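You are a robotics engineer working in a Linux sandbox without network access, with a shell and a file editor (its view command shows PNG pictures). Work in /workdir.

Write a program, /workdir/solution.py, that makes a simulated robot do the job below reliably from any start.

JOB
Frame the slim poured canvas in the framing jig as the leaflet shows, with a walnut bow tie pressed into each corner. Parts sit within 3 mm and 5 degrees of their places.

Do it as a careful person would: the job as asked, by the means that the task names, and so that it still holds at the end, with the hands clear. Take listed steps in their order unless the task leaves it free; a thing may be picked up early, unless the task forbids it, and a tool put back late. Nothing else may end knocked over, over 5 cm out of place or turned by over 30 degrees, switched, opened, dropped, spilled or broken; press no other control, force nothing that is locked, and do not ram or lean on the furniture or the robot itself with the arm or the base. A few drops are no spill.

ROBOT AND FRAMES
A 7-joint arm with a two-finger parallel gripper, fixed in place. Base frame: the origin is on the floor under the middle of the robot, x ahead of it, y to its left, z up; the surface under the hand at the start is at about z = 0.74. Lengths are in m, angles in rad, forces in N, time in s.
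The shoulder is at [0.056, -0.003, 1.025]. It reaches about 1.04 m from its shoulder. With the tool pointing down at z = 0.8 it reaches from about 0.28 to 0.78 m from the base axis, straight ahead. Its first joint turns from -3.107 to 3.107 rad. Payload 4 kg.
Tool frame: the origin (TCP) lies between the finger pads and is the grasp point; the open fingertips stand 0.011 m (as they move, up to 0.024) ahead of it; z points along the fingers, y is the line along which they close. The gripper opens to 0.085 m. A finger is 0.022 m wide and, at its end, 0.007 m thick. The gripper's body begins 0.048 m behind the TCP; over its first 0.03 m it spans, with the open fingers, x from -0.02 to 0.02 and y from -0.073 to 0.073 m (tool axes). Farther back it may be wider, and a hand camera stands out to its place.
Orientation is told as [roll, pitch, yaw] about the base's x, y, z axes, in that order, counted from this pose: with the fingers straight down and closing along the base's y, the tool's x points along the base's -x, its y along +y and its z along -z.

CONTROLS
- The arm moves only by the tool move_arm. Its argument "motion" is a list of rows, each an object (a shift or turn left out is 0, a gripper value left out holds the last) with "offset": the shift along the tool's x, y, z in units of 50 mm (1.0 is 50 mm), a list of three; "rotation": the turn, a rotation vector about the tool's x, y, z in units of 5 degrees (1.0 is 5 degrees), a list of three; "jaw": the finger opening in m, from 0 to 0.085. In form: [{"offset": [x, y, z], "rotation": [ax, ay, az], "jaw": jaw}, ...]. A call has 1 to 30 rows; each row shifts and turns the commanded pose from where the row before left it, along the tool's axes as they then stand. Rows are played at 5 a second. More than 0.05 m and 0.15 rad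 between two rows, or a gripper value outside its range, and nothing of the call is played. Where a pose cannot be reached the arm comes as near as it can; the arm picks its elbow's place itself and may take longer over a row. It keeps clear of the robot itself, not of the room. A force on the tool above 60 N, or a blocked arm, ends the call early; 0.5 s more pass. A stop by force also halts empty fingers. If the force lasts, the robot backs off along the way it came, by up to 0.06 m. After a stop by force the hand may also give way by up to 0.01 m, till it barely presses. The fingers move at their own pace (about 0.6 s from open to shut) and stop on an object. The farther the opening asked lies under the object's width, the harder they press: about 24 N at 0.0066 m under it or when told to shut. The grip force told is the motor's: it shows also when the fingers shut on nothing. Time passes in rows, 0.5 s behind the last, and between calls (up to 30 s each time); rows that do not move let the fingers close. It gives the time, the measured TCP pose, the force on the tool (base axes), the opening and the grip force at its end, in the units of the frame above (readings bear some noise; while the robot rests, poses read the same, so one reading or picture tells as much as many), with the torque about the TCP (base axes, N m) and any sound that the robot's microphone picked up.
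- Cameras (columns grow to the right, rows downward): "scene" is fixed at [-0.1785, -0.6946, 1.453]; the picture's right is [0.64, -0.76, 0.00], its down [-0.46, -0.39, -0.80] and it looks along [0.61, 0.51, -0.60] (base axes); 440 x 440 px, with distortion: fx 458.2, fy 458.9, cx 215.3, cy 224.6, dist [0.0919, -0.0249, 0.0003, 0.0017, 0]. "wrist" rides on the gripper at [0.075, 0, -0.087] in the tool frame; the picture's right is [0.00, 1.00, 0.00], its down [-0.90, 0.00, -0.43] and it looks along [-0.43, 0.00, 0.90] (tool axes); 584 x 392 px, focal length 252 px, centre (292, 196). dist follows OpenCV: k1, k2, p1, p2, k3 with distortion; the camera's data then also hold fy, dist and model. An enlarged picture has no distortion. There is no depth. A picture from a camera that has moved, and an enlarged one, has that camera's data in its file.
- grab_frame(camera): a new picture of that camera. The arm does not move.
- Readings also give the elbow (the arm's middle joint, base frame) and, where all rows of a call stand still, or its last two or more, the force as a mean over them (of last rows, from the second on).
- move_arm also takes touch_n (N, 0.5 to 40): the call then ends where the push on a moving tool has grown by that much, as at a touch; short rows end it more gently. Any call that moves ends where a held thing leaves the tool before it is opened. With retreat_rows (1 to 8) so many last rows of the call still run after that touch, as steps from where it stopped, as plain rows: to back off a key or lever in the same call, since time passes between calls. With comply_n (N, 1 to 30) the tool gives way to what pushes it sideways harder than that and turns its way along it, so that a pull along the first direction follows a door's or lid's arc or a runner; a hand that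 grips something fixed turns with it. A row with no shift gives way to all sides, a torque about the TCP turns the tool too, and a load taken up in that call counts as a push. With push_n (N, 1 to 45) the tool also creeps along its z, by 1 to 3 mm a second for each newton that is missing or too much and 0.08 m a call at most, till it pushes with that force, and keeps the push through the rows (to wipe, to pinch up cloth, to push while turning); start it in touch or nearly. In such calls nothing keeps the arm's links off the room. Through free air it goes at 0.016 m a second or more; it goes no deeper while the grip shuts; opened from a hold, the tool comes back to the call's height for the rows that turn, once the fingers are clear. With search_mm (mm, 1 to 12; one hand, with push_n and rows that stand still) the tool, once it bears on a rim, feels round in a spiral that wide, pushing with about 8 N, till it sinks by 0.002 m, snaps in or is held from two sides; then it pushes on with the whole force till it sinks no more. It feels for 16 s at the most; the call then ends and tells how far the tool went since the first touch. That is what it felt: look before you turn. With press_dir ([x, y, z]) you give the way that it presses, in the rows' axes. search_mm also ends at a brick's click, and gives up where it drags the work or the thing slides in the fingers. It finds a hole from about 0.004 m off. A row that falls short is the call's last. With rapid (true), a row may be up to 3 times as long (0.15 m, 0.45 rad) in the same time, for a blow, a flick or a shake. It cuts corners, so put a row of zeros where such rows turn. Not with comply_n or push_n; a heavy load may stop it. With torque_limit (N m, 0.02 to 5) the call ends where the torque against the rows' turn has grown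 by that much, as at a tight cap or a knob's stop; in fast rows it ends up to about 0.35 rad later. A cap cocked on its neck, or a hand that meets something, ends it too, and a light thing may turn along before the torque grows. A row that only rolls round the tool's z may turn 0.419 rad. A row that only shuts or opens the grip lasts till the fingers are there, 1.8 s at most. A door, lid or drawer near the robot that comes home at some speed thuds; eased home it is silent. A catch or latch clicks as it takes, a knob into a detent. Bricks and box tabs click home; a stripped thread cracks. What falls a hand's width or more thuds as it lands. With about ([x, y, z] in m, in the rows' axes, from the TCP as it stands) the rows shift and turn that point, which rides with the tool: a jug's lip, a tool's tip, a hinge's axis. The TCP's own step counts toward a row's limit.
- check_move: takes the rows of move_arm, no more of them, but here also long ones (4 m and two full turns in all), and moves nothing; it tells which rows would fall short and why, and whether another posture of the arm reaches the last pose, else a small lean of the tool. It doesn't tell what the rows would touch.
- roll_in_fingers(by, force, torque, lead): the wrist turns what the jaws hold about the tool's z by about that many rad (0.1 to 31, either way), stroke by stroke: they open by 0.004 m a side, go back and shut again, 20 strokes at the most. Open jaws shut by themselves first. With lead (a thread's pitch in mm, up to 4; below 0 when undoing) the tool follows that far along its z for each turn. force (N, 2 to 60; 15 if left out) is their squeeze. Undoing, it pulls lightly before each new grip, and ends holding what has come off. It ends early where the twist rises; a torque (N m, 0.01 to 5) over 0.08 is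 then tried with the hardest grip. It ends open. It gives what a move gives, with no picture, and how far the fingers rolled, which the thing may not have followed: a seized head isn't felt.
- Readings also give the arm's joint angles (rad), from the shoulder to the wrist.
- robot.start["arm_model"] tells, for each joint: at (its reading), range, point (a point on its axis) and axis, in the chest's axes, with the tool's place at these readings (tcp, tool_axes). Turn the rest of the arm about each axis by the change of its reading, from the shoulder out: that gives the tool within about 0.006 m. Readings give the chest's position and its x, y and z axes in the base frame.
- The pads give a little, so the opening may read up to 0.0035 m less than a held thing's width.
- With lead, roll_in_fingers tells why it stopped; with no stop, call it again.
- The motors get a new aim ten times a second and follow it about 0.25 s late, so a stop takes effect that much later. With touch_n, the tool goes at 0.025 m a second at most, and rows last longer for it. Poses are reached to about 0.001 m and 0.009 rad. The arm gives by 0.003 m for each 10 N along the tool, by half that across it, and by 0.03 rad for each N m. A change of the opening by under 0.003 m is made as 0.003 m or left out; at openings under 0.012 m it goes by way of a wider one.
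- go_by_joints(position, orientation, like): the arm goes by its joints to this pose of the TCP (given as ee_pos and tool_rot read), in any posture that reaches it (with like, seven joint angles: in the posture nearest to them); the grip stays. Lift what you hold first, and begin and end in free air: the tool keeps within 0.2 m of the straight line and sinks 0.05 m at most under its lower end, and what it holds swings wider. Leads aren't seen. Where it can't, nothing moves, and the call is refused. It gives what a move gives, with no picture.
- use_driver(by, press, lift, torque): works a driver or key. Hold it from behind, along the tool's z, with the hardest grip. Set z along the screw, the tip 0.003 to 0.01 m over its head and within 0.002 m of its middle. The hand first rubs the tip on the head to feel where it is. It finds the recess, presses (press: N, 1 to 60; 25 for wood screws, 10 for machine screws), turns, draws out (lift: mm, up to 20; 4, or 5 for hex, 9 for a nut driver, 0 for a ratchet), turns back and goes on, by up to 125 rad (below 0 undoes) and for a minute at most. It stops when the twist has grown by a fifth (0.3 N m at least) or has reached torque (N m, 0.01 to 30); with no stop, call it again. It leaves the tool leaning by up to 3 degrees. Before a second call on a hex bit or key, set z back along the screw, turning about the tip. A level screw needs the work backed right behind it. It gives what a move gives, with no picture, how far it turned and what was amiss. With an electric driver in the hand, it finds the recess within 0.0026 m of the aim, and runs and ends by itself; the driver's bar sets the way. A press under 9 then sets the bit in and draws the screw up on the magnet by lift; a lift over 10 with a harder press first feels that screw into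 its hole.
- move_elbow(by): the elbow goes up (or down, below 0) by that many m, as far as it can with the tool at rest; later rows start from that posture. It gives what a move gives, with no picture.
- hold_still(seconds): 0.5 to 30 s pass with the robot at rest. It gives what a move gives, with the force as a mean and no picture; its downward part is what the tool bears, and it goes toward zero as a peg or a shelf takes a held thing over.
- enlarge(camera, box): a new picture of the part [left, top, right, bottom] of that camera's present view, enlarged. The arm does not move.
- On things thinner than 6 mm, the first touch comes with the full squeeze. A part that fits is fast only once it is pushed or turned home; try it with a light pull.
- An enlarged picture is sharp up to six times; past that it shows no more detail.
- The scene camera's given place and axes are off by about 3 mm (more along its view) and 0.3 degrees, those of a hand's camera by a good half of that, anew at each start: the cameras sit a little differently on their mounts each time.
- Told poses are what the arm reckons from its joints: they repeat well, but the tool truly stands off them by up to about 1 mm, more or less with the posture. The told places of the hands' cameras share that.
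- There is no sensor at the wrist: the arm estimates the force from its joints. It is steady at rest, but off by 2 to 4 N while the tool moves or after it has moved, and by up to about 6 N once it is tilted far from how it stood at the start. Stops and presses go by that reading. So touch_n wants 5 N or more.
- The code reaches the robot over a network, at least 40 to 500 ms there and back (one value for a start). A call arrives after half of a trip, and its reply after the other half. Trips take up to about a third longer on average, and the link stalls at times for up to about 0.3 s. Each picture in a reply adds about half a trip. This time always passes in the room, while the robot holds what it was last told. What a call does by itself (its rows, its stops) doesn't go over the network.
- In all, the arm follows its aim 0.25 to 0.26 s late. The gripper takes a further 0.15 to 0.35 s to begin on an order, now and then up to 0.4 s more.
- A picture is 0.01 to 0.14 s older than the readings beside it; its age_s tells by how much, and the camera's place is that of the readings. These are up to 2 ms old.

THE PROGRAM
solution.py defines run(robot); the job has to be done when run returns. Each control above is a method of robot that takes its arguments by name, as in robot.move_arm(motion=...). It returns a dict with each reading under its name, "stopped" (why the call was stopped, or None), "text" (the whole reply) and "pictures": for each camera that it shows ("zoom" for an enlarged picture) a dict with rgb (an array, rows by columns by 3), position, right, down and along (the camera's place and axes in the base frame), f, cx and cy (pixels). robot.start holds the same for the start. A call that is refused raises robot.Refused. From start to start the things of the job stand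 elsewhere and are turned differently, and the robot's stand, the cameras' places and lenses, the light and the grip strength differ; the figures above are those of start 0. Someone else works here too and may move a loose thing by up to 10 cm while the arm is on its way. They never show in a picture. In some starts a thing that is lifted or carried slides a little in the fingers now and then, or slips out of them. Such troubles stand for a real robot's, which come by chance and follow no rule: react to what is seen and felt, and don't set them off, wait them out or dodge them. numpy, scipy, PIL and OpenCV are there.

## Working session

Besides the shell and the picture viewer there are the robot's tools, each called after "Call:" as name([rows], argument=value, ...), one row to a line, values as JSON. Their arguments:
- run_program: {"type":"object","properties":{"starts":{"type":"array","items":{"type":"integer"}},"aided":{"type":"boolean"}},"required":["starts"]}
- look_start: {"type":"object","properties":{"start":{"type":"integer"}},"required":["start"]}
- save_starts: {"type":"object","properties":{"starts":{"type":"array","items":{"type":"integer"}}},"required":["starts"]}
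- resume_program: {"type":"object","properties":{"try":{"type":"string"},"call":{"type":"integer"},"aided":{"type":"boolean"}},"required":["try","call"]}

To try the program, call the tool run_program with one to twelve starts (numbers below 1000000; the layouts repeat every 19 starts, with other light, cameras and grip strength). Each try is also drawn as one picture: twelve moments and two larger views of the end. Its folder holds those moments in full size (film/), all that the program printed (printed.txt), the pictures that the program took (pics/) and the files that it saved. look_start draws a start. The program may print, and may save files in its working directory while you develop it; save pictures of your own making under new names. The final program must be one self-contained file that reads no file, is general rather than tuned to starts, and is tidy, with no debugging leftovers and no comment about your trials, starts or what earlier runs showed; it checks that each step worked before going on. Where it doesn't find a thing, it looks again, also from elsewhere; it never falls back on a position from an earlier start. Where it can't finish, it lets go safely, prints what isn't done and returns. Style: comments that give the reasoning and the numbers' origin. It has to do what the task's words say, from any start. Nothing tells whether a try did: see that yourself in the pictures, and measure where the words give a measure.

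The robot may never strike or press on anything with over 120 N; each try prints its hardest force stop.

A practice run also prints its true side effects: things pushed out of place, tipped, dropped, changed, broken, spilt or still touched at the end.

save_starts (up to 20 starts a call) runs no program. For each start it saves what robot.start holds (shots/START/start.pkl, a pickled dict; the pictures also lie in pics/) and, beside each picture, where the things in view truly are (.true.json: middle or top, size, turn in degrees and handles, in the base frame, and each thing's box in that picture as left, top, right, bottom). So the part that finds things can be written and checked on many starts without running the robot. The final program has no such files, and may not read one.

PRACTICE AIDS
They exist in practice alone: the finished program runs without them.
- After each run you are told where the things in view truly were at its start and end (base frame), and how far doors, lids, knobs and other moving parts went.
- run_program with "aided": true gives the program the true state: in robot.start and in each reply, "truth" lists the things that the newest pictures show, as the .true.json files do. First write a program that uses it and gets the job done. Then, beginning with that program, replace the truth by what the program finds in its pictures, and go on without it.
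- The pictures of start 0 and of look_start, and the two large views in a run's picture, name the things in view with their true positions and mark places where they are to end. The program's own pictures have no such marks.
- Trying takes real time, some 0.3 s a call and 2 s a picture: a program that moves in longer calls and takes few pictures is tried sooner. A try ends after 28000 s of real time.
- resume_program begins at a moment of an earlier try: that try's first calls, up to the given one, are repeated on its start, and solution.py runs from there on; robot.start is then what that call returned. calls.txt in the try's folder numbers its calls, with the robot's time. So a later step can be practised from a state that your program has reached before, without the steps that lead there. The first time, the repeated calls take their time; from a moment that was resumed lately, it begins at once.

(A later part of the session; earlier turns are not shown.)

```bash
cd /workdir && cat src/1_shapes.py src/2_vision.py
```

```text
"""Frame the slim poured canvas in the framing jig.

The leaflet's order is: two long bars, two short bars, four bow ties, the canvas.
Every part is found with the wrist camera by fitting its edges, and is measured again
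in the fingers, in the same picture as its place, because the fits (0.4 mm for a bar,
0.2 mm for a tie) are finer than the arm's and the camera's told poses.
"""
import functools
import itertools
from dataclasses import dataclass

import cv2
import numpy as np
from numpy.linalg import inv, norm
from scipy import ndimage
from scipy.spatial import ConvexHull, cKDTree
from scipy.spatial.transform import Rotation

MM = 0.001
DEG = np.pi / 180
TABLE_Z = 0.74


# ---------------------------------------------------------------------------------------
# Poses (4 x 4 matrices)
# ---------------------------------------------------------------------------------------

def rigid(position=(0, 0, 0), turn=(0, 0, 0)):
    """The pose with this position and rotation vector."""
    pose = np.eye(4)
    pose[:3, :3] = Rotation.from_rotvec(turn).as_matrix()
    pose[:3, 3] = position
    return pose


def level(x=0.0, y=0.0, z=0.0, yaw=0.0):
    return rigid((x, y, z), (0, 0, yaw))


def lifted(pose, by):
    return level(z=by) @ pose


def turn_between(a, b):
    """The rotation vector from one unit vector to another that is less than 90 degrees off."""
    axis = np.cross(a, b)
    return axis / np.sinc(np.arcsin(min(norm(axis), 1)) / np.pi)


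def place(pose, points):
    return np.asarray(points) @ pose[:3, :3].T + pose[:3, 3]


def difference(pose, other):
    """Shift and rotation vector that lead from pose to other, in the axes of pose."""
    step = inv(pose) @ other
    return np.r_[step[:3, 3], Rotation.from_matrix(step[:3, :3]).as_rotvec()]


def yaw_of(pose):
    return np.arctan2(pose[1, 0], pose[0, 0])


def wrap(angle, period=2 * np.pi):
    return (angle + period / 2) % period - period / 2


# ---------------------------------------------------------------------------------------
# Shapes. Outer sizes are those of the kit; the details were measured by fitting these
# same models to enlarged pictures from several sides. All are given in mm.
# ---------------------------------------------------------------------------------------

class Shape:
    """Sharp edges to be seen, and convex lumps that hide edges and take up room."""

    def __init__(self, edges, lumps):
        self.edges = np.array(edges, float).reshape(-1, 2, 3) * MM
        self.lumps = [np.array(lump, float) * MM for lump in lumps]
        self.faces = [np.unique(ConvexHull(lump).equations.round(7), axis=0)
                      for lump in self.lumps]
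        self.corners = np.vstack(self.lumps)


def raised(outline, z):
    return [(x, y, z) for x, y in outline]


def loop(points):
    return list(zip(points, points[1:] + points[:1]))


def prism(outline, low, high):
    return raised(outline, low) + raised(outline, high)


def rectangle(half_x, half_y, x=0.0, y=0.0):
    return [(x + i * half_x, y + j * half_y) for i, j in ((1, 1), (-1, 1), (-1, -1), (1, -1))]


BAR_WIDTH, BAR_HEIGHT, LEDGE_HEIGHT = 32, 18, 6
POCKET_DEPTH = 12
# Half a pocket's rim, as (into the bar, along the mitre).
POCKET_RIM = [(0, -3.4), (10.3, -6.28), (10.3, 6.28), (0, 3.4)]
TIE_LENGTH, TIE_WIDTH, TIE_HEIGHT = 20, 12, 14
CANVAS_LENGTH, CANVAS_WIDTH, CANVAS_HEIGHT = 160, 54, 20
BOARD_HEIGHT, STOP_HEIGHT = 12, 9
# The pockets' middles in the finished frame (230 x 124 mm), half a bar's width inside it.
CORNER_X, CORNER_Y = 99, 46


def bar_shape(pocket_x):
    """Origin under the middle of the top; x along the bar, y toward its ledge."""
    def end(side):
        mitre = np.array([-side, 1]) / np.sqrt(2)
        inward = np.array([-side, -1]) / np.sqrt(2)
        middle = np.array([side * (pocket_x - 0.2), 0])
        pocket = [middle + deep * inward + along * mitre for deep, along in POCKET_RIM]
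        tip, wall, ledge = (middle + np.array([-side, 1]) * y for y in (-16, 16, 28))
        return [tuple(point) for point in (tip, *pocket, wall, ledge)]

    a, b = end(1), end(-1)
    top, floor = BAR_HEIGHT, BAR_HEIGHT - POCKET_DEPTH
    foot = [a[0], a[6], b[6], b[0]]
    edges = loop(raised(a[:6] + b[5::-1], top)) + loop(raised(foot, 0))
    edges += loop(raised([a[5], a[6], b[6], b[5]], LEDGE_HEIGHT))
    lumps = [prism(foot, 0, floor), prism([a[5], a[6], b[6], b[5]], 0, LEDGE_HEIGHT)]
    lumps += [prism([a[i], a[j], b[j], b[i]], 0, top) for i, j in ((0, 2), (2, 3), (3, 5))]
    for e in (a, b):
        edges += [prism([e[0]], 0, top), prism([e[5]], LEDGE_HEIGHT, top)]
        lumps += [prism(e[:3], 0, top), prism(e[3:6], 0, top)]
    return Shape(edges, lumps)


def pocket_shape():
    """One bar's half of a pocket, in the frame of the tie that sits in it."""
    return Shape(loop(raised(POCKET_RIM, POCKET_DEPTH))[:3], [prism(POCKET_RIM, 0, POCKET_DEPTH)])


def tie_shape():
    """Origin under the middle, x along it. The foot's chamfer, which leads it into the pocket,
    is twice the size of the top's."""
    def ring(inset, z):
        x, end, neck = TIE_LENGTH / 2 - inset, TIE_WIDTH / 2 - inset, 3.2 - inset
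        return raised([(x, end), (0, neck), (-x, end), (-x, -end), (0, -neck), (x, -end)], z)

    rings = [ring(1, 0), ring(0, 1.6), ring(0, TIE_HEIGHT - 0.8), ring(0.5, TIE_HEIGHT)]
    points = np.vstack(rings)
    edges = sum(map(loop, rings), []) + list(zip(rings[1], rings[2]))
    return Shape(edges, [points[points[:, 0] >= 0], points[points[:, 0] <= 0]])


def canvas_shape():
    """Origin under the middle, x toward the red end. Its edges are rounded off over a height
    of 1 and the paint runs on round them, so only the outline below the rounding shows."""
    rings = [raised(rectangle(CANVAS_LENGTH / 2 - inset, CANVAS_WIDTH / 2 - inset), z)
             for inset, z in ((2, 0), (0, 1), (0, CANVAS_HEIGHT - 1), (2, CANVAS_HEIGHT))]
    return Shape(loop(rings[1]) + loop(rings[2]) + list(zip(rings[1], rings[2])), [sum(rings, [])])


def jig_shape():
    """Origin in the middle of the board's top, x along it: a centre plate and eight stops."""
    edges = loop(raised(rectangle(144.55, 84.55), 0))
    lumps = [prism(rectangle(145, 85), -BOARD_HEIGHT, 0)]
    blocks = [(0, 0, 70.5, 17.55, 5, 2, 3)]
    for i, j in itertools.product((1, -1), repeat=2):
        blocks += [(93 * i, 68.4 * j, 17, 6, STOP_HEIGHT, 2.5, 4),
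                   (121.4 * i, 44 * j, 6, 13, STOP_HEIGHT, 2.5, 4)]
    for x, y, half_x, half_y, height, bevel, bevel_height in blocks:
        outline = rectangle(half_x, half_y, x, y)
        rings = [raised(outline, 0), raised(outline, height - bevel_height),
                 raised(rectangle(half_x - bevel, half_y - bevel, x, y), height)]
        edges += sum(map(loop, rings), [])
        lumps.append(sum(rings, []))
    return Shape(edges, lumps)


LEAFLET_LEAN = 28 * DEG
# The card's outline and its three dark drawings, as (leftward, up the card).
LEAFLET_CARD = rectangle(210, 151, 0, 151)
LEAFLET_DRAWINGS = [rectangle(69, 41, -131, 68),
                    [(62, 115), (-50, 81), (-18, 32), (92, 69)],
                    [(173, 233), (102, 210), (122, 179), (193, 203)]]


def on_leaflet(outline):
    return [(up * np.sin(LEAFLET_LEAN), left, up * np.cos(LEAFLET_LEAN)) for left, up in outline]


def leaflet_shape():
    """Origin in the middle of its foot, x away from the reader; solid down to the table."""
    card = on_leaflet(LEAFLET_CARD)
    edges = sum((loop(on_leaflet(outline)) for outline in [LEAFLET_CARD] + LEAFLET_DRAWINGS), [])
    return Shape(edges, [card + [(x + 20, y, 0) for x, y, _ in card]])


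LONG, SHORT, TIE, CANVAS = "long bar", "short bar", "bow tie", "canvas"
JIG, LEAFLET, POCKET = "jig", "leaflet", "pocket"
SHAPES = {LONG: bar_shape(CORNER_X), SHORT: bar_shape(CORNER_Y), TIE: tie_shape(),
          CANVAS: canvas_shape(), JIG: jig_shape(), LEAFLET: leaflet_shape(),
          POCKET: pocket_shape()}
KIT = {LONG: 2, SHORT: 2, TIE: 4, CANVAS: 1}


@dataclass(eq=False)
class Thing:
    kind: str
    pose: np.ndarray

    @property
    def shape(self):
        return SHAPES[self.kind]

    @property
    def corners(self):
        return place(self.pose, self.shape.corners)

    @property
    def middle(self):
        corners = self.shape.corners
        return place(self.pose, (corners.min(0) + corners.max(0)) / 2)

    def lumps(self):
        return [place(self.pose, lump) for lump in self.shape.lumps]

    def turned(self, turn):
        """The thing turned about its middle by this rotation vector."""
        return Thing(self.kind, rigid(self.middle, turn) @ rigid(-self.middle) @ self.pose)

    def ways_up(self):
        """The thing itself and, of a tie, the same turned over: only its chamfers tell which."""
        return [self, self.turned(np.pi * self.pose[:3, 0])][:1 + (self.kind == TIE)]

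    def standing(self, z):
        """The thing shifted up or down until its lowest corner is at this height."""
        return Thing(self.kind, lifted(self.pose, z - self.corners[:, 2].min()))

    def misfit(self, pose):
        """How far its corners are from where they would be at this pose, at the most."""
        return norm(self.corners - place(pose, self.shape.corners), axis=1).max()

    def overlaps(self, others):
        """Whether it would lie inside other things, so that it can't truly be there."""
        middles = [lump.mean(0) for lump in self.lumps()]
        inside = [(place(inv(other.pose), middles) @ faces[:, :3].T + faces[:, 3]).max(1) < 0
                  for other in others for faces in other.shape.faces]
        return np.any(inside, axis=0).mean() > 0.3


def stances(kind):
    """The ways in which a part comes to rest. A tie may fall on its side or on its end."""
    turns = [(0, 0, 0), (np.pi / 2, 0, 0), (0, np.pi / 2, 0)][:3 if kind == TIE else 1]
    return [Thing(kind, np.eye(4)).turned(turn) for turn in turns]


@functools.lru_cache(maxsize=None)
def skin(shape):
    """Points all over a shape, closer together than a finger is thick (or, on the leaflet,
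    than the margin that is kept from it)."""
    spacing = (8 if shape is SHAPES[LEAFLET] else 2.5) * MM
    points = []
    for lump in shape.lumps:
        for a, b, c in lump[ConvexHull(lump).simplices]:
            n = int(1.5 * max(norm(b - a), norm(c - a), norm(c - b)) / spacing) + 1
            i, j = np.triu_indices(n + 1)
            points.append(a + np.outer(i, b - a) / n + np.outer(n - j, c - a) / n)
    points = np.vstack(points)
    return points[np.unique(np.round(points / spacing), axis=0, return_index=True)[1]]


def surfaces(things):
    return np.vstack([place(thing.pose, skin(thing.shape)) for thing in things])


def rested(thing, others):
    """The thing, which stands about level, lowered on to the table and the others: it tilts
    on to the plane over them that is lowest under its middle."""
    corners, middle = thing.corners, thing.middle
    rim = ConvexHull(corners[:, :2]).equations
    points = surfaces(others)
    points = points[(points[:, :2] @ rim[:, :2].T + rim[:, 2]).max(1) < -1 * MM]
    ground = raised(corners[:, :2], TABLE_Z) + [(*middle[:2], 0)]
    planes = ConvexHull(np.vstack([points, ground])).equations
    planes = planes[planes[:, 2] > 0.5]
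    heights = -(planes[:, :2] @ middle[:2] + planes[:, 3]) / planes[:, 2]
    normal, offset = planes[heights.argmin(), :3], planes[heights.argmin(), 3]
    # A body rests on the face that looks down most nearly; here that is along one of its axes.
    axes = np.vstack([thing.pose[:3, :3].T, -thing.pose[:3, :3].T])
    thing = thing.turned(turn_between(axes[axes[:, 2].argmax()], normal))
    return Thing(thing.kind, lifted(thing.pose, -(thing.corners @ normal + offset).min() / normal[2]))


def tip_ahead(opening):
    """How far the fingertips stand ahead of the TCP: they swing on links of 57 mm, from
    24 mm (shut) to 11 mm (open), as felt against the table."""
    link = 57.15 * MM
    return 24.4 * MM - link + np.sqrt(link ** 2 - (opening / 2 - 5.7 * MM) ** 2)


def finger_lumps(opening):
    """Pads, their backings and the links, in the tool frame."""
    y, tip = opening / MM / 2, tip_ahead(opening) / MM
    one_side = [
        [(11, y, tip), (11, y + 7.5, tip), (11, y, tip - 38), (11, y + 7.5, tip - 38)],
        [(8, y + 7, tip - 4), (8, y + 13, tip - 4), (9, y + 7, tip - 40), (9, y + 22, tip - 40)],
        [(20, y, tip - 38), (20, y + 30, tip - 40), (20, 58 + 0.36 * y, -52),
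         (20, 58 + 0.36 * y, -90), (20, 4, -72), (20, 4, -90)]]
    return [np.array([(i * a, side * b, c) for a, b, c in lump for i in (1, -1)]) * MM
            for lump in one_side for side in (1, -1)]


PALM = np.array(prism(rectangle(20, 30), -90, -48)) * MM
# Behind the palm: the wrist, the camera, a box opposite to it and the arm's own camera head.
WRIST_LUMPS = [np.array(lump) * MM for lump in (
    prism([(47 * np.cos(a), 47 * np.sin(a)) for a in np.arange(12) * 30 * DEG], -350, -72),
    prism(rectangle(36, 18, 66), -125, -78),
    prism(rectangle(16, 22, -48), -130, -78),
    prism(rectangle(22, 47, 52), -175, -132))]


# ---------------------------------------------------------------------------------------
# Pictures
# ---------------------------------------------------------------------------------------

def paint_over(canvas, points, value=1):
    """Fill the convex hull of these (column, row) points."""
    hull = cv2.convexHull(np.round(np.clip(points, -3e4, 3e4) * 8).astype(np.int32))
    cv2.fillConvexPoly(canvas, hull, value, shift=3)


def grown(mask, cells):
    size = 2 * int(round(cells)) + 1
    return cv2.dilate(mask, cv2.getStructuringElement(cv2.MORPH_ELLIPSE, (size, size)))


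def told_pose(shot):
    pose = rigid(shot["position"])
    axes = np.column_stack([shot["right"], shot["down"], shot["along"]])
    pose[:3, :3] = Rotation.from_matrix(axes).as_matrix()
    return pose


@dataclass
class Camera:
    mount: np.ndarray   # its told pose in the tool frame
    error: np.ndarray   # its true pose in its told frame
    grey: np.ndarray    # the bare table's colour, which stands for light and colour cast


class Picture:
    def __init__(self, shot, camera, opening):
        self.rgb = shot["rgb"].astype(np.float32)
        self.size = np.array(self.rgb.shape[1::-1])
        self.focal = shot["f"]
        self.centre = np.array([shot["cx"], shot["cy"]]) - 0.5
        self.told, self.camera = told_pose(shot), camera
        self.tool = self.told @ inv(camera.mount)
        hand = np.zeros(self.rgb.shape[:2], np.uint8)
        for lump in finger_lumps(opening) + [PALM]:
            paint_over(hand, self.pixels(place(self.tool, lump)))
        # The links are drawn roughly: keep 0.012 rad (1.5 mm at the fingers) away from them.
        self.clear = 1 - grown(hand, 0.012 * self.focal)
        self.known_colours = None

    @property
    def pose(self):
        return self.told @ self.camera.error

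    def project(self, seen):
        """Pixels of points in the camera's frame."""
< truncated lines 370-524 >
...ls), their weights, and how they change with a small shift and turn of the
    thing (in its own axes) and of the camera."""
    points, pixels, along, alone = edge_samples(picture, thing, others)
    if len(points) == 0:
        return np.zeros(0), np.zeros(0), np.zeros((0, 12))
    offsets, across = edge_offsets(picture, pixels, along, reach)
    to_camera = inv(picture.pose) @ thing.pose
    seen = place(to_camera, points)
    pull = np.c_[across, -(across * seen[:, :2]).sum(1) / seen[:, 2]] * picture.focal / seen[:, 2:]
    own = pull @ to_camera[:3, :3]
    change = np.c_[own, np.cross(points, own), -pull, -np.cross(seen, pull)]
    return offsets, np.where(alone, 1.0, 0.1), change


@dataclass
class Fit:
    pose: np.ndarray
    support: float   # the share of the visible edges that the pictures bear out
    seen: int        # the number of samples on visible edges


def spread(x=0.0, y=0.0, z=0.0, roll=0.0, pitch=0.0, yaw=0.0):
    """How far a pose may be off along and about the base's axes, in mm and degrees."""
    return np.maximum(np.r_[np.array([x, y, z]) * MM, np.array([roll, pitch, yaw]) * DEG], 1e-6)


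def fit_edges(thing, pictures, doubt, others=(), reach=6, axes=np.eye(4), camera_doubt=None):
    """Move the thing until its edges lie on those in the pictures.

    doubt is the spread of its pose along and about these axes; reach is how many pixels
    its edges may be off. With camera_doubt the camera's mounting error is fitted too.
    """
    camera = pictures[0].camera
    thing = Thing(thing.kind, thing.pose.copy())
    first, first_error = thing.pose.copy(), camera.error.copy()
    turn = np.kron(np.eye(2), axes[:3, :3].T @ first[:3, :3])
    prior = np.zeros((12, 12))
    prior[:6, :6] = turn.T @ np.diag(doubt ** -2.0) @ turn
    prior[6:, 6:] = np.diag((spread() if camera_doubt is None else camera_doubt) ** -2.0)
    for within in [r for r in (24, 16, 11, 8, 6, 4, 3) if r <= reach] + [3, 2, 2]:
        offsets, weights, change = (np.concatenate(part) for part in zip(
            *(edge_equations(picture, thing, others, within) for picture in pictures)))
        found = ~np.isnan(offsets)
        if found.sum() < 12:
            return Fit(first, 0.0, len(offsets))
        gone = np.r_[difference(first, thing.pose), difference(first_error, camera.error)]
        step = np.zeros(12)
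        for _ in range(6):
            left = offsets[found] - change[found] @ step
            weighted = change[found].T * weights[found] / (1 + (4 * left / within) ** 2)
            step = np.linalg.solve(weighted @ change[found] + prior,
                                   weighted @ offsets[found] - prior @ gone)
        thing.pose = thing.pose @ rigid(step[:3], step[3:6])
        if camera_doubt is not None:
            camera.error = camera.error @ rigid(step[6:9], step[9:])
    # Where two edges run side by side, only one of them may show.
    borne_out = abs(offsets[found] - change[found] @ step) < np.where(weights[found] < 1, 2.4, 1.2)
    return Fit(thing.pose, weights[found][borne_out].sum() / weights.sum(), len(offsets))


def locate(thing, picture, doubt, others=(), axes=np.eye(4)):
    """Like fit_edges, where the edges may be too far off to be told from their neighbours:
    poses all over the doubt are tried first, for the one whose edges lie on steep slopes."""
    points, pixels, along, _ = edge_samples(picture, thing, others)
    if len(points) < 12:
        return Fit(thing.pose, 0.0, len(points))
    some = slice(None, None, len(points) // 200 + 1)
    arms, across = points[some] @ thing.pose[:3, :3].T, along[some, ::-1] * (1, -1)

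    def projected(steps):
        turns = Rotation.from_rotvec(steps[:, 3:] @ axes[:3, :3].T).as_matrix()
        shifts = thing.pose[:3, 3] + steps[:, :3] @ axes[:3, :3].T
        return picture.pixels(arms @ turns.transpose(0, 2, 1) + shifts[:, None])

    # A grid out to twice the doubt, with steps that move the edges by a few pixels.
    spans = np.sqrt((((projected(np.diag(2 * doubt)) - pixels[some]) * across).sum(2) ** 2).mean(1))
    stride = 2.0
    while np.prod(2 * (spans // stride) + 1) > 8000:
        stride *= 1.2
    grid = np.array(list(itertools.product(
        *(np.arange(-n, n + 1) * 2 / max(n, 1) for n in spans // stride))))
    there = projected(grid * doubt)
    column, row = np.clip(np.rint(there), 0, picture.size - 1).astype(int).transpose(2, 0, 1)
    slope_x, slope_y = (
        ndimage.gaussian_filter(picture.rgb, (stride / 2, stride / 2, 0), order)[row, column]
        for order in ((0, 1, 0), (1, 0, 0)))
    steep = np.sqrt(norm(slope_x * across[:, :1] + slope_y * across[:, 1:], axis=2))
    shown = picture.shows(there.reshape(-1, 2), border=3).reshape(steep.shape)
    merit = (steep * shown).sum(1) / (shown.sum(1) + 0.3 * len(arms))
    best = grid[(merit * np.exp(-0.01 * (grid ** 2).sum(1))).argmax()] * doubt
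    pose = rigid(turn=axes[:3, :3] @ best[3:]) @ thing.pose
    pose[:3, 3] = thing.pose[:3, 3] + axes[:3, :3] @ best[:3]
    return fit_edges(Thing(thing.kind, pose), [picture], doubt, others, 2 * stride, axes)


# ---------------------------------------------------------------------------------------
# Finding things
# ---------------------------------------------------------------------------------------

COLOUR = {LONG: "pine", SHORT: "pine", TIE: "walnut", CANVAS: "paint", JIG: "blue"}
WORKSPACE = (0.1, -0.9), (1.05, 0.8)


def match_outline(plan, belief, thing, yaws, count=1):
    """The best places for the thing's footprint in a map of its colour, as (score, pose).
    The thing stands at the origin and is tried at each yaw. Full inside and empty around
    scores 1."""
    radius = norm(thing.shape.corners, axis=1).max()
    border = max(2.5 * MM, 0.05 * radius)
    half = int((radius + border) / plan.cell) + 2
    best, best_yaw = plan.empty() - 1, plan.empty()
    for yaw in yaws:
        stencil = np.zeros((2 * half + 1,) * 2, np.uint8)
        # Of the jig only the plate and the stops are blue.
        for lump in Thing(thing.kind, level(yaw=yaw) @ thing.pose).lumps()[thing.kind == JIG:]:
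            paint_over(stencil, lump[:, :2] / plan.cell + half)
        rim = grown(stencil, border / plan.cell) - stencil
        score = cv2.filter2D(belief, -1, stencil / stencil.sum() - 0.7 * rim / rim.sum(),
                             borderType=cv2.BORDER_CONSTANT)
        best_yaw[score > best] = yaw
        best = np.maximum(best, score)
    found = []
    for _ in range(count):
        row, column = np.unravel_index(best.argmax(), best.shape)
        pose = level(*plan.point(column, row), 0, best_yaw[row, column]) @ thing.pose
        found.append((float(best[row, column]), pose))
        # No second thing has its middle inside this one.
        taken = np.zeros(best.shape, np.uint8)
        paint_over(taken, plan.cells(place(pose, thing.shape.corners)))
        best[grown(taken, 4 * MM / plan.cell) > 0] = -1
    return found


def find_jig(pictures):
    plan, z = Plan(*WORKSPACE, 2 * MM), TABLE_Z + BOARD_HEIGHT * MM
    belief = plan.mosaic(pictures, COLOUR[JIG], z + 2 * MM, z + 5 * MM)
    # Its x is taken toward the robot's left, which is the left in the leaflet's drawings.
    (score, pose), = match_outline(plan, belief, Thing(JIG, level(z=z)), np.arange(0, 180, 2) * DEG)
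    fit = fit_edges(Thing(JIG, pose), pictures, spread(9, 9, yaw=5), reach=4)
    return Thing(JIG, fit.pose) if score > 0.4 and fit.support > 0.4 else None


def find_leaflet(pictures):
    """Sweep a leaning plane over the table, for the place where the two large drawings in the
    leaflet's lower row fall on it alike in all pictures. In blue light they are dark all over."""
    cell, span, size = 5 * MM, 0.8, (320, 27)
    stencil = np.ones((size[1], 70), np.float32)
    for drawing in LEAFLET_DRAWINGS:
        paint_over(stencil, np.array(drawing) * MM / cell + (42, 0), 0)
    blues = [cv2.GaussianBlur(np.minimum(picture.rgb[..., 2] / picture.camera.grey[2], 0.9),
                              (0, 0), 1.5) * picture.clear for picture in pictures]
    best = (0.6, None)
    for yaw, x in itertools.product(np.arange(-32, 33, 4) * DEG, np.arange(0.5, 1.0, 0.008)):
        foot = level(x, 0, TABLE_Z, yaw)
        plane = (place(foot, (0, -span, 0)),
                 *(np.array(on_leaflet([(cell, 0), (0, cell)])) @ foot[:3, :3].T), size)
        blue = sum(picture.warp(image, *plane) for picture, image in zip(pictures, blues))
        views = sum(picture.warp(picture.clear, *plane) for picture in pictures)
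        mean = ((blue + 0.07) / (views + 0.1)).astype(np.float32)
        scores = cv2.matchTemplate(mean, stencil, cv2.TM_CCOEFF_NORMED)[0]
        if scores.max() > best[0]:
            best = scores.max(), foot @ level(y=(scores.argmax() + 42) * cell - span)
    if best[1] is None:
        return None
    fit = fit_edges(Thing(LEAFLET, best[1]), pictures, spread(10, 10, yaw=4), reach=8)
    return Thing(LEAFLET, fit.pose) if fit.support > 0.3 else None


def colour_share(pictures, colour, points, things=()):
    """The share of the points that have this colour, where the things leave them to be seen."""
    votes = []
    for picture in pictures:
        pixels = picture.pixels(points[~hidden(points, picture.pose[:3, 3], things)])
        column, row = np.rint(pixels[picture.shows(pixels)]).astype(int).T
        votes += list(picture.colour(colour)[row, column])
    return sum(votes) / max(len(votes), 1)


def red_end_first(canvas, pictures):
    """The canvas's pose, turned about if need be so that its x points to the red end."""
    patch = np.mgrid[45:76:3, -20:21:4, CANVAS_HEIGHT:CANVAS_HEIGHT + 1].reshape(3, -1).T * MM
    return max((canvas.pose, canvas.pose @ level(yaw=np.pi)),
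               key=lambda pose: colour_share(pictures, "red", place(pose, patch)))


def shows_tie(pictures, pose):
    """Whether a tie fills the pocket. An empty one shows pine all over; walnut may shine."""
    patch = np.mgrid[-8:9, -2:3, TIE_HEIGHT:TIE_HEIGHT + 1].reshape(3, -1).T * MM
    return colour_share(pictures, "pine", place(pose, patch)) < 0.5


def find_parts(pictures, wanted, known):
    """Parts that lie on the table, in pictures from high up; wanted tells how many of each kind."""
    parts = []
    # Real parts score at least 0.6, 0.8, 0.77 and 0.33; other wood and paint stay below these.
    for kind, least in ((CANVAS, 0.42), (LONG, 0.62), (SHORT, 0.68), (TIE, 0.25)):
        if not wanted[kind]:
            continue
        plan = Plan(*WORKSPACE, (1 if kind == TIE else 2) * MM)
        top = TABLE_Z + SHAPES[kind].corners[:, 2].max()
        belief = plan.mosaic(pictures, COLOUR[kind], TABLE_Z + 2 * MM, top - 2 * MM, known + parts)
        yaws = np.arange(0, 180, 15) if kind == TIE else np.arange(0, 360, 4)
        rated = []
        for score, pose in match_outline(plan, belief, Thing(kind, level(z=TABLE_Z)),
                                         yaws * DEG, count=wanted[kind] + 3):
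            if score > least:
                fit = fit_edges(Thing(kind, pose), pictures, spread(5, 5, yaw=10), known + parts,
                                reach=3 if kind == TIE else 4)
                if fit.support > 0.5:
                    rated.append((score + fit.support, Thing(kind, fit.pose)))
        parts += [thing for _, thing in sorted(rated, key=lambda r: -r[0])[:wanted[kind]]]
    for part in parts:
        if part.kind == CANVAS:
            part.pose = red_end_first(part, pictures)
    return parts


def guess_places(kind, pictures, known, plan):
    """Where a part that has fallen may lie, in any stance, as (score, part), the best first."""
    # The frame hides nothing that lies on it, but pine that is seen against it counts half.
    apart = [thing for thing in known if thing.kind not in (JIG, LONG, SHORT)]
    masks = [apart, [thing for thing in known if thing.kind != JIG]][:1 + (COLOUR[kind] == "pine")]
    yaws = np.arange(0, 180, 15) if kind == TIE else np.arange(0, 360, 4)
    guesses = []
    for foot in (0, BOARD_HEIGHT, BOARD_HEIGHT + LEDGE_HEIGHT, BOARD_HEIGHT + BAR_HEIGHT):
        z = TABLE_Z + foot * MM
        belief = sum(plan.mosaic(pictures, COLOUR[kind], z + 3 * MM, z + 11 * MM, mask)
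                     for mask in masks) / len(masks)
        for stance in stances(kind):
            guesses += [(score, Thing(kind, pose)) for score, pose
                        in match_outline(plan, belief, stance.standing(z), yaws * DEG, count=3)]
    return sorted(guesses, key=lambda guess: -guess[0])


def identify(rough, pictures, known):
    """The part that lies about here, in close pictures from several sides, or None."""
    kind = rough.kind
    radius = 2 * norm(rough.corners - rough.middle, axis=1).max() + 20 * MM
    plan = Plan(rough.middle[:2] - radius, rough.middle[:2] + radius, radius / 80)
    guesses = guess_places(kind, pictures, known, plan)
    fits = []
    for score, guess in guesses[:12 if kind == TIE else 5]:
        if score > max(0.2, guesses[0][0] - 0.3):
            for start in (guess, guess.turned((0, 0, np.pi / 2 if kind == TIE else np.pi))):
                fits += [fit_edges(each, pictures, spread(4, 4, 4, 8, 8, 8), known, reach)
                         for each, reach in ((start, 6), (rested(start, known), 6),
                                             (rested(start, known), 11))]
    fits.sort(key=lambda fit: -fit.support)
    fits += [fit_edges(other, pictures, spread(2, 2, 2, 4, 4, 4), known)
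             for fit in fits[:6] for other in Thing(kind, fit.pose).ways_up()[1:]]
    parts = (Thing(kind, fit.pose) for fit in sorted(fits, key=lambda fit: -fit.support)
             if fit.support > 0.5)
    # Real parts show their colour on two thirds of their surface or more.
    part = next((part for part in parts if not part.overlaps(known) and colour_share(
        pictures, COLOUR[kind], surfaces([part]), [part, *known]) > 0.55), None)
    if part is None:
        return None
    # What lies flat on something has a height that is known better than it is seen.
    flat = rested(part, known)
    if part.misfit(flat.pose) < 2 * MM:
        part.pose = fit_edges(flat, pictures, spread(1, 1, yaw=1), known, reach=4).pose
    if kind == CANVAS:
        part.pose = red_end_first(part, pictures)
    return part


def find_clutter(pictures, known):
    """Points in other people's things: the room that stands out from the table in all pictures,
    from the table up. So wide things come out too high, and flat paint splashes drop out."""
    plan = Plan(*WORKSPACE, 3 * MM)
    standing, points = True, []
    for z in TABLE_Z + np.arange(0, 81, 10) * MM:
        standing &= plan.mosaic(pictures, "other", z, z, known) > 0.8
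        rows, columns = np.nonzero(ndimage.binary_opening(standing, np.ones((3, 3))))
        if z > TABLE_Z + 15 * MM:
            points += [(*plan.point(column, row), z) for row, column in zip(rows, columns)]
    return np.array(points).reshape(-1, 3)
```

```bash
cd /workdir && sed -n 48,212p src/2_vision.py
```

```text
    def project(self, seen):
        """Pixels of points in the camera's frame."""
        return self.centre + self.focal * seen[..., :2] / np.maximum(seen[..., 2:], 1e-4)

    def pixels(self, points):
        return self.project(place(inv(self.pose), points))

    def shows(self, pixels, border=0):
        inside = ((pixels >= border) & (pixels <= self.size - 1 - border)).all(-1)
        column, row = np.clip(pixels, 0, self.size - 1).astype(int).T
        return inside & (self.clear[row, column] > 0)

    def colour(self, name):
        """Where the picture has this material. The limits are on log ratios against the
        table: pine reads red 0.2 and yellow 0.35, walnut 0.28 and 0.17 and is dark."""
        if self.known_colours is None:
            logs = np.log((cv2.GaussianBlur(self.rgb, (0, 0), 0.7) + 4) / (self.camera.grey + 4))
            red, yellow = logs[..., 0] - logs[..., 1], logs[..., 1] - logs[..., 2]
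            light = logs.mean(2)
            table = (abs(red) < 0.09) & (abs(yellow) < 0.12) & (abs(light + 0.1) < 0.45)
            pine = (red > 0.09) & (red < 0.45) & (yellow > 0.18) & (yellow > red)
            self.known_colours = {
                "other": ~table, "pine": pine, "paint": (red > 0.03) & ~table & ~pine,
                "walnut": ((red > 0.11) & (red < 0.55) & (yellow > -0.03) & (yellow < red)
                           & (light < -0.2)),
                "red": (red > 0.6) & (yellow > -0.2) & (light > -0.4),
                "blue": (red < -0.2) & (yellow < -0.15)}
        return self.known_colours[name]

    def warp(self, image, origin, step_u, step_v, size):
        """The image as it falls on the plane origin + column * step_u + row * step_v."""
        to_camera = inv(self.pose)
        plane = np.column_stack([to_camera[:3, :3] @ step_u, to_camera[:3, :3] @ step_v,
                                 place(to_camera, origin)])
        lens = np.array([[self.focal, 0, self.centre[0]], [0, self.focal, self.centre[1]],
                         [0, 0, 1]])
        out = cv2.warpPerspective(image.astype(np.float32), lens @ plane, size,
                                  flags=cv2.INTER_LINEAR | cv2.WARP_INVERSE_MAP)
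        depth = (plane[2, 0] * np.arange(size[0]) + plane[2, 2]
                 + plane[2, 1] * np.arange(size[1])[:, None])
        return out * (depth > 0)

    def outline(self, things):
        mask = np.zeros_like(self.clear)
        for thing in things:
            for lump in thing.lumps():
                seen = place(inv(self.pose), lump)
                if seen[:, 2].max() > 0.02:
                    seen[:, 2] = np.maximum(seen[:, 2], 0.02)
                    paint_over(mask, self.project(seen))
        return mask


class Plan:
    """A grid over the table: columns along x, rows along y."""

    def __init__(self, low, high, cell):
        self.low, self.cell = np.array(low, float), cell
        self.size = tuple(int(n) for n in np.ceil((np.array(high) - low) / cell))

    def empty(self, dtype=np.float32):
        return np.zeros(self.size[::-1], dtype)

    def cells(self, points):
        return (np.asarray(points)[..., :2] - self.low) / self.cell

    def point(self, column, row):
        return self.low + self.cell * np.array([column, row])

    def read(self, grid, points):
        index = np.clip(np.rint(self.cells(points)).astype(int), 0, np.array(self.size) - 1)
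        return grid[index[..., 1], index[..., 0]]

    def warp(self, picture, image, z):
        return picture.warp(image, np.r_[self.low, z], (self.cell, 0, 0), (0, self.cell, 0),
                            self.size)

    def mosaic(self, pictures, colour, low, high, known=()):
        """The share of the pictures that show this colour both at the low and at the high
        level, known things aside: so a thing between these levels leaves just its footprint."""
        votes, voters = self.empty(), self.empty()
        for picture in pictures:
            mask = picture.colour(colour) * picture.clear * (1 - picture.outline(known))
            votes += self.warp(picture, mask, low) * self.warp(picture, mask, high)
            voters += (self.warp(picture, picture.clear, low)
                       * self.warp(picture, picture.clear, high))
        return votes / np.maximum(voters, 1)


# ---------------------------------------------------------------------------------------
# Fitting a shape's edges to pictures
# ---------------------------------------------------------------------------------------

def hidden(points, eye, things):
    """Which points have one of the things between them and the eye."""
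    covered = np.zeros(len(points), bool)
    for thing in things:
        start = place(inv(thing.pose), points)
        ray = place(inv(thing.pose), eye) - start
        for faces in thing.shape.faces:
            # A skin of 0.05 mm keeps a lump from hiding its own edges.
            outside, rate = start @ faces[:, :3].T + faces[:, 3] + 0.05 * MM, ray @ faces[:, :3].T
            crossing = -outside / np.where(rate == 0, 1e-12, rate)
            enter = np.where(rate < 0, crossing, 0).max(1)
            covered |= np.maximum(enter, 0) < np.where(rate >= 0, crossing, 1).min(1)
    return covered


def edge_samples(picture, thing, others):
    """Points along the visible edges: in the thing's frame, as pixels, the direction of
    their edge in the picture, and whether no other edge runs within 3 pixels."""
    edges = thing.shape.edges
    ends = picture.pixels(place(thing.pose, edges))
    lengths = norm(ends[:, 1] - ends[:, 0], axis=1)
    counts = np.minimum(lengths / 4, 150).astype(int)
    edge = np.repeat(np.arange(len(edges)), counts)
    share = np.concatenate([np.arange(1, n + 1) / (n + 1) for n in counts])
    points = edges[edge, 0] + share[:, None] * (edges[edge, 1] - edges[edge, 0])
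    world = place(thing.pose, points)
    pixels = picture.pixels(world)
    keep = picture.shows(pixels, border=5)
    keep[keep] = ~hidden(world[keep], picture.pose[:3, 3], [thing, *others])
    edge, points, pixels = edge[keep], points[keep], pixels[keep]
    along = (ends[edge, 1] - ends[edge, 0]) / lengths[edge, None]
    i, j = cKDTree(pixels).query_pairs(4.5, output_type="ndarray").T
    gap = pixels[i] - pixels[j]
    gap = abs(gap[:, 0] * along[i, 1] - gap[:, 1] * along[i, 0])
    crowded = (edge[i] != edge[j]) & (gap > 0.6) & (gap < 3)
    alone = np.ones(len(points), bool)
    alone[i[crowded]] = alone[j[crowded]] = False
    return points, pixels, along, alone


def edge_offsets(picture, pixels, along, reach):
    """How far the likeliest edge within reach lies across each sample (NaN: there is none)."""
    across = along[:, ::-1] * (1, -1)
    steps = np.arange(-reach - 4, reach + 4.1, 0.5)
    grid = (pixels[:, None, None] + steps[:, None, None] * across[:, None, None]
            + np.arange(-3, 4)[:, None] * along[:, None, None]).astype(np.float32)
    grid = grid.reshape(len(pixels), -1, 2)
    strips = cv2.remap(picture.rgb, grid, None, cv2.INTER_LINEAR, borderMode=cv2.BORDER_REPLICATE)
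    profiles = strips.reshape(len(pixels), len(steps), -1, 3).mean(2)
    slope = 2 * norm(ndimage.gaussian_filter1d(profiles, 1.5, axis=1, order=1), axis=2)
    # The flat parts of the profiles tell how steep the grain alone is.
    least = max(2.0, 3 * np.percentile(slope, 25))
    before, here, after = slope[:, :-2], slope[:, 1:-1], slope[:, 2:]
    steps = steps[1:-1]
    peak = (here > before) & (here >= after) & (here > least) & (abs(steps) <= reach)
    merit = peak * np.minimum(here, 6 * least) * np.exp(-(steps / reach) ** 2)
    best = np.arange(len(pixels)), merit.argmax(1)
    bend = np.minimum(before[best] - 2 * here[best] + after[best], -1e-6)
    offsets = steps[best[1]] + 0.25 * (before[best] - after[best]) / bend
    return np.where(peak[best], offsets, np.nan), across


def edge_equations(picture, thing, others, reach):
    """Offsets (pixels), their weights, and how they change with a small shift and turn of the
    thing (in its own axes) and of the camera."""
    points, pixels, along, alone = edge_samples(picture, thing, others)
    if len(points) == 0:
        return np.zeros(0), np.zeros(0), np.zeros((0, 12))
    offsets, across = edge_offsets(picture, pixels, along, reach)
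    to_camera = inv(picture.pose) @ thing.pose
    seen = place(to_camera, points)
```

```bash
cd /workdir && cat src/3_arm.py src/4_room.py
```

```text
# ---------------------------------------------------------------------------------------
# The arm
# ---------------------------------------------------------------------------------------

DOWN = rigid(turn=(0, np.pi, 0))    # the tool at orientation [0, 0, 0]
OPEN, SHUT = 0.085, 0.0
# From the robot's arm model: where its first two axes meet, and the lengths of its links.
SHOULDER = np.array([0.06, 0.0, 1.0247])
UPPER_ARM, FOREARM, WRIST_TO_TCP = 0.4208, 0.3145, 0.3095


class Surprise(Exception):
    """Things are not as believed: the hand has to come clear and look again."""


def wrist_twist(pose):
    """The last joint's angle at this pose with the elbow up, or None if it is out of reach."""
    reach = pose[:3, 3] - WRIST_TO_TCP * pose[:3, 2] - SHOULDER
    distance = norm(reach)
    if not 0.255 < distance < UPPER_ARM + FOREARM - 0.008:
        return None
    elbow_axis = np.array([-reach[1], reach[0], 0]) / norm(reach[:2])
    sag = np.arccos((distance ** 2 + FOREARM ** 2 - UPPER_ARM ** 2) / (2 * distance * FOREARM))
    forearm = (np.cos(sag) * reach + np.sin(sag) * np.cross(elbow_axis, reach)) / distance
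    wrist_axis = np.cross(forearm, pose[:3, 2])
    # The wrist bends by 2.04 rad at most, and spins about when it comes near to straight.
    if not 0.25 < np.arccos(forearm @ pose[:3, 2]) < 2.0 or wrist_axis @ elbow_axis < 0:
        return None
    return np.arctan2(wrist_axis @ pose[:3, 0], wrist_axis @ -pose[:3, 1])


def reachable(pose):
    """The last joint ends at 3.05 rad; 0.2 rad are left for the elbow's own choice."""
    twist = wrist_twist(pose)
    return twist is not None and abs(twist) < 2.85


def to_polar(pose):
    """Radius, azimuth, height, yaw, and the tool's lean in the axes turned by that yaw."""
    x, y = pose[:2, 3] - SHOULDER[:2]
    lean = turn_between((0, 0, -1), pose[:3, 2])
    yaw = yaw_of(rigid(turn=-lean) @ pose @ DOWN)
    return np.r_[np.hypot(x, y), np.arctan2(y, x), pose[2, 3], yaw,
                 place(level(yaw=-yaw), lean)[:2]]


def from_polar(radius, azimuth, z, yaw, lean_x=0.0, lean_y=0.0):
    x, y = SHOULDER[:2] + radius * np.array([np.cos(azimuth), np.sin(azimuth)])
    return level(x, y, z, yaw) @ rigid(turn=(lean_x, lean_y, 0)) @ DOWN


def route(start, goal, twist=None):
    """Poses a row apart that swing round the shoulder from start to goal, or None.

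    The hand turns the way that keeps the last joint off its ends; twist is that joint's
    reading at the start, if the arm stands there.
    """
    first, last = to_polar(start), to_polar(goal)
    if twist is None:
        twist = wrist_twist(start)
    if twist is None or wrist_twist(goal) is None:
        return None
    # For an upright tool the joint's angle is the yaw less the azimuth, but for half a turn.
    turn = wrist_twist(goal) - twist + last[1] - first[1]
    last[3] = first[3] + turn + wrap(last[3] - first[3] - turn)
    change = last - first
    length = norm([change[0], change[1] * max(first[0], last[0]), change[2]])
    count = int(max(length / 0.035, norm(change[3:]) / 0.13)) + 1
    poses = [from_polar(*(first + change * (i + 1) / count)) for i in range(count)]
    return poses if all(wrist_twist(pose) is not None for pose in poses) else None


def route_through(poses, twist=None):
    legs = [route(start, goal, twist if start is poses[0] else None)
            for start, goal in zip(poses, poses[1:])]
    return None if None in legs else sum(legs, [])


class Arm:
    """Turns poses into rows. Rows go on from the commanded pose, so that is kept as aim."""

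    def __init__(self, robot):
        self.robot = robot
        self.jaw = OPEN
        self.load = 0.0     # the width of what the fingers should be holding
        self.read(robot.start)
        self.aim = self.pose

    def read(self, reply):
        turn = Rotation.from_euler("xyz", reply["tool_rot"]).as_rotvec()
        self.pose = rigid(reply["ee_pos"], turn) @ DOWN
        self.opening, self.twist = reply["grip_width"], reply["joint angles"][6]
        self.force = np.array(reply["force"])
        return reply

    def play(self, poses, jaw=None, **options):
        """Go through these poses. Tells why the arm stopped short, if it did."""
        self.jaw = self.jaw if jaw is None else jaw
        for first in range(0, len(poses), 30):
            path = [self.aim] + poses[first:first + 30]
            steps = [difference(a, b) for a, b in zip(path, path[1:])]
            rows = [{"offset": (step[:3] / 0.05).tolist(), "jaw": float(self.jaw),
                     "rotation": (step[3:] / (5 * DEG)).tolist()} for step in steps]
            reply = self.read(self.robot.move_arm(motion=rows, **options))
            self.aim = path[-1]
            if reply["stopped"]:
                # The commanded pose now lies on the way, as far along as the tool got.
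                way = [a @ rigid(share * step[:3], share * step[3:])
                       for a, step in zip(path, steps) for share in np.linspace(0, 1, 100)]
                self.aim = min(way, key=lambda pose: norm(pose[:3, 3] - self.pose[:3, 3]))
                if "now the measured one" in reply["stopped"]:
                    self.aim = self.pose
            # The pads give by 3.5 mm at the most.
            if self.opening < self.load - 3.5 * MM:
                self.load = 0.0
                raise Surprise("a part has slipped from the fingers")
            if reply["stopped"]:
                return reply["stopped"]
        return None

    def way_through(self, *goals):
        poses = route_through([self.aim, *goals], self.twist)
        if poses is None:
            raise Surprise("a pose is out of reach")
        return poses

    def follow(self, poses, jaw=None, **options):
        """Go through free air. The last row stands still, for the arm to settle."""
        why = self.play(poses + poses[-1:], jaw, **options)
        # The joints stick and slip by 0.5 mm; a greater lag means that the aim was lost track of.
        lag = difference(self.aim, self.pose)
        if norm(lag[:3]) > 1.8 * MM or norm(lag[3:]) > 0.02:
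            self.aim = self.pose
        if why or norm(lag[:3]) > 6 * MM or norm(lag[3:]) > 0.05:
            raise Surprise(f"the arm stopped: {why or 'it fell short'}")

    def go(self, *goals, jaw=None):
        self.follow(self.way_through(*goals), jaw)

    def settle(self, goal):
        """Come down to the goal, again and again until the hand stands within 0.3 mm of it."""
        lags = [np.zeros(2)]
        for attempt in range(4):
            aim = level(*-np.mean(lags[attempt > 0:], axis=0)) @ goal
            self.go(lifted(aim, 2 * MM), aim)
            if norm(self.pose[:2, 3] - goal[:2, 3]) < 0.3 * MM:
                return
            lags.append(self.pose[:2, 3] - self.aim[:2, 3])

    def feel(self, *goals, newtons=6):
        """Go slowly through these poses, until something is touched. 6 N is the lightest
        touch that stands out from the error of the force reading."""
        return self.play(self.way_through(*goals), touch_n=newtons)

    def set_jaw(self, jaw):
        self.play([self.aim], jaw)


# ---------------------------------------------------------------------------------------
# Room for the hand, and grips
# ---------------------------------------------------------------------------------------

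@functools.lru_cache(maxsize=None)
def hand_shape(opening_mm):
    return Shape([], [lump / MM for lump in finger_lumps(opening_mm * MM) + [PALM] + WRIST_LUMPS])


class Room:
    """What the hand and its load must keep off: the table, things, and loose points."""
    AMPLE = 25 * MM

    def __init__(self, things, points=np.zeros((0, 3))):
        self.points = np.vstack([surfaces(things), points]) if things else points

    def gap(self, shape, pose, over_table=1.0 * MM):
        """The least distance from the shape to anything, up to AMPLE; below 0 they overlap."""
        corners = place(pose, shape.corners)
        low, high = corners.min(0) - self.AMPLE, corners.max(0) + self.AMPLE
        if corners[:, 2].min() < TABLE_Z + over_table:
            return -self.AMPLE
        near = self.points[self.points[:, 2] > low[2]]
        near = place(inv(pose), near[((near > low) & (near < high)).all(1)])
        gap = self.AMPLE
        for lump, faces in zip(shape.lumps, shape.faces):
            inside = near[((near > lump.min(0) - gap) & (near < lump.max(0) + gap)).all(1)]
            if len(inside):
                gap = min(gap, (inside @ faces[:, :3].T + faces[:, 3]).max(1).min())
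        return gap

    def hand_gap(self, tool, *openings):
        return min(self.gap(hand_shape(round(opening / MM)), tool) for opening in openings)


@dataclass(eq=False)
class Grip:
    tool: np.ndarray    # the tool's pose in the part's frame
    width: float
    cost: float         # 0 for the grip that suits the part best
    fine: bool          # upright and shallow enough to set the part into its place


def grips(kind):
    """The ways to take a part. The hand may lean about the line on which the fingers close,
    which leaves the pads flat on the part and lets the arm reach farther out."""
    # Rows of (turn of the closing line, width, heights of the fingertips over the part's foot),
    # the best first. A bar is taken above its ledge, or above the jig's board if it lies against
    # that. The canvas and the ties sink into the frame, so they are taken by their tops.
    sides = {LONG: [((0, 0, 0), BAR_WIDTH, (8, 13.5))], SHORT: [((0, 0, 0), BAR_WIDTH, (8, 13.5))],
             CANVAS: [((0, 0, 0), CANVAS_WIDTH, (13.5, 5))],
             TIE: [((0, 0, 90), TIE_LENGTH, (7.5, 2.5)), ((0, 0, 0), TIE_WIDTH, (2.5, 7.5)),
                   ((90, 0, 0), TIE_HEIGHT, (2.5, 7.5))]}[kind]
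    # Shifts from the middle. The camera sees up to 95 mm along the tool's x, so a long bar is
    # best taken off its middle. Within the leeway the fingers pass between the jig's stops.
    best, leeway, shifts = {
        LONG: (25, 45, (25, *range(-75, 76, 15))), SHORT: (0, 11, range(-22, 23, 11)),
        CANVAS: (0, 45, range(-60, 61, 15)), TIE: (0, 0, (-8, -4, 0, 4, 8))}[kind]
    # A tie may have fallen on its side or its end, so it is taken from all round.
    quarters, middle = (range(4), TIE_HEIGHT / 2) if kind == TIE else ((0,), 12)
    leans = np.array([0, 15, -15, 30, -30, 38, -38, 46, -46]) * DEG
    found = []
    for (turn, width, heights), flip, quarter, shift, lean in itertools.product(
            sides, (0, np.pi), quarters, shifts, leans):
        for rank, height in enumerate(heights):
            # The lower corner of the 22 mm wide fingertip comes down to that height.
            back = (height + 11 * abs(np.sin(lean)) - middle) / np.cos(lean)
            if back > 5 and lean:
                continue
            tool = (rigid((0, 0, middle * MM), np.array(turn) * DEG) @ level(yaw=flip)
                    @ rigid(turn=(0, quarter * np.pi / 2, 0))
                    @ rigid((-shift * MM, 0, 0), (0, lean, 0)) @ DOWN
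                    @ level(z=-back * MM - tip_ahead(width * MM)))
            fine = (lean == quarter == 0 and width == sides[0][1] and abs(shift - best) <= leeway
                    and (rank == 0 or kind in (LONG, SHORT)))
            cost = abs(shift - best) / 40 + abs(lean) / (20 * DEG) + (height > 7) * (not fine) / 2
            found.append(Grip(tool, width * MM, cost + rank * fine, fine))
    return found


GRIPS = {kind: grips(kind) for kind in KIT}
HOVER = 50 * MM     # a part that is lifted so far passes 18 mm over the frame and its ties
SURVEY_Z = 1.08     # at this height the fingertips pass 6 cm over the leaflet


@dataclass(eq=False)
class Hold:
    """A grip on a part as it lies."""
    part: Thing
    grip: Grip
    skew: float         # the hand's yaw against the part's; the pads then turn the part square
    opening: float      # of the fingers as they come down
    cost: float

    @property
    def tool(self):
        tool = self.part.pose @ self.grip.tool
        tips = rigid(place(tool, (0, 0, tip_ahead(self.grip.width))))
        return tips @ level(yaw=self.skew) @ inv(tips) @ tool

    def across(self, margin=2 * MM):
        """The opening at which pads that are larger all round by the margin touch the part."""
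        if self.part.kind != TIE:
            return self.grip.width / np.cos(self.skew) + 22 * MM * abs(np.tan(self.skew))
        points = np.linspace(*self.part.shape.edges.transpose(1, 0, 2), 13).reshape(-1, 3)
        x, y, z = place(inv(self.tool) @ self.part.pose, points).T
        between = (abs(x) < 11 * MM + margin) & (z < tip_ahead(self.grip.width) + margin)
        return 2 * abs(y[between]).max(initial=0)

    @property
    def sound(self):
        """Whether the pads bear on the part well inside their rims, and not on a mere corner."""
        return self.across(-3.5 * MM) > max(self.across(0), self.grip.width) - 1.8 * MM

    @property
    def held(self):
        """The part as it will sit in the tool frame."""
        return Thing(self.part.kind, inv(self.grip.tool))


def usable(tool):
    """Within reach, also from straight above, and leaning by no more than 50 degrees."""
    return tool[2, 2] < -np.cos(50 * DEG) and reachable(tool) and reachable(lifted(tool, HOVER))


def holds(part, room, fine, skews=(0,)):
    """The grips on the part for which the hand has reach and room, the best first."""
    found = []
    for grip, skew in itertools.product(GRIPS[part.kind], skews):
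        hold = Hold(part, grip, skew, 0.0, grip.cost + abs(skew) / (12 * DEG))
        if (fine and not grip.fine) or not usable(tool := hold.tool) or not hold.sound:
            continue
        if skew and room.gap(part.shape, tool @ inv(grip.tool), over_table=-1) < 0:
            continue
        # 7 mm a side take up any error in the part's place; 2 mm do after a close look.
        for spare in (14 * MM, 7 * MM, 4 * MM):
            hold.opening = hold.across() + spare
            gap = room.hand_gap(tool, hold.opening, grip.width)
            if gap > 1.2 * MM and hold.opening < OPEN:
                hold.cost += max(0, 5 - gap / MM) / 2 + (14 - spare / MM) / 8
                found.append(hold)
                break
    return sorted(found, key=lambda hold: hold.cost)


# The turns that leave a part upright, on a side or an end, and upside down.
UPRIGHT = [(0, 0, 0)]
TIPPED = UPRIGHT + [(90, 0, 0), (-90, 0, 0), (0, 90, 0), (0, -90, 0)]
ANYHOW = TIPPED + [(180, 0, 0)]


def releases(held, turns):
    """The poses, but for their place and yaw, in which the hand can set a held part down."""
    turns = turns if held.kind == TIE else UPRIGHT
    # Let go at a lean of 15 degrees, a tie rights itself.
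    poses = [rigid(turn=np.array(turn) * DEG) @ rigid(turn=held.pose[1, :3] * lean * DEG)
             for turn in turns for lean in ((0, 15, -15) if held.kind == TIE else (0,))]
    return [Thing(held.kind, pose).standing(TABLE_Z).pose for pose in poses
            if (pose @ inv(held.pose))[2, 2] < -np.cos(50 * DEG)]


def find_way(start, goal, held, room, *openings, twist=None):
    """Poses from start to goal by the first of some ever wider detours that has room."""
    def gap(pose):
        load = room.gap(held.shape, pose @ held.pose, -1) if held else room.AMPLE
        return min(load, room.hand_gap(pose, *openings))

    needed = min(12 * MM, gap(start), gap(goal)) - 1 * MM
    for radius, z in ((1, 0), (0.62, 0), (0.5, 0), (1, 0.88), (0.62, 0.88), (0.42, 0.88),
                      (0.5, SURVEY_Z)):
        stops = []
        for pose in (start, goal):
            polar = to_polar(pose)
            if polar[0] > radius or polar[2] < z:
                stops.append(from_polar(min(polar[0], radius), polar[1], max(polar[2], z),
                                        *polar[3:6 if held else 4]))
        poses = route_through([start, *stops, goal], twist)
        if poses and all(gap(pose) > needed for pose in poses):
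            return poses
    return None
```

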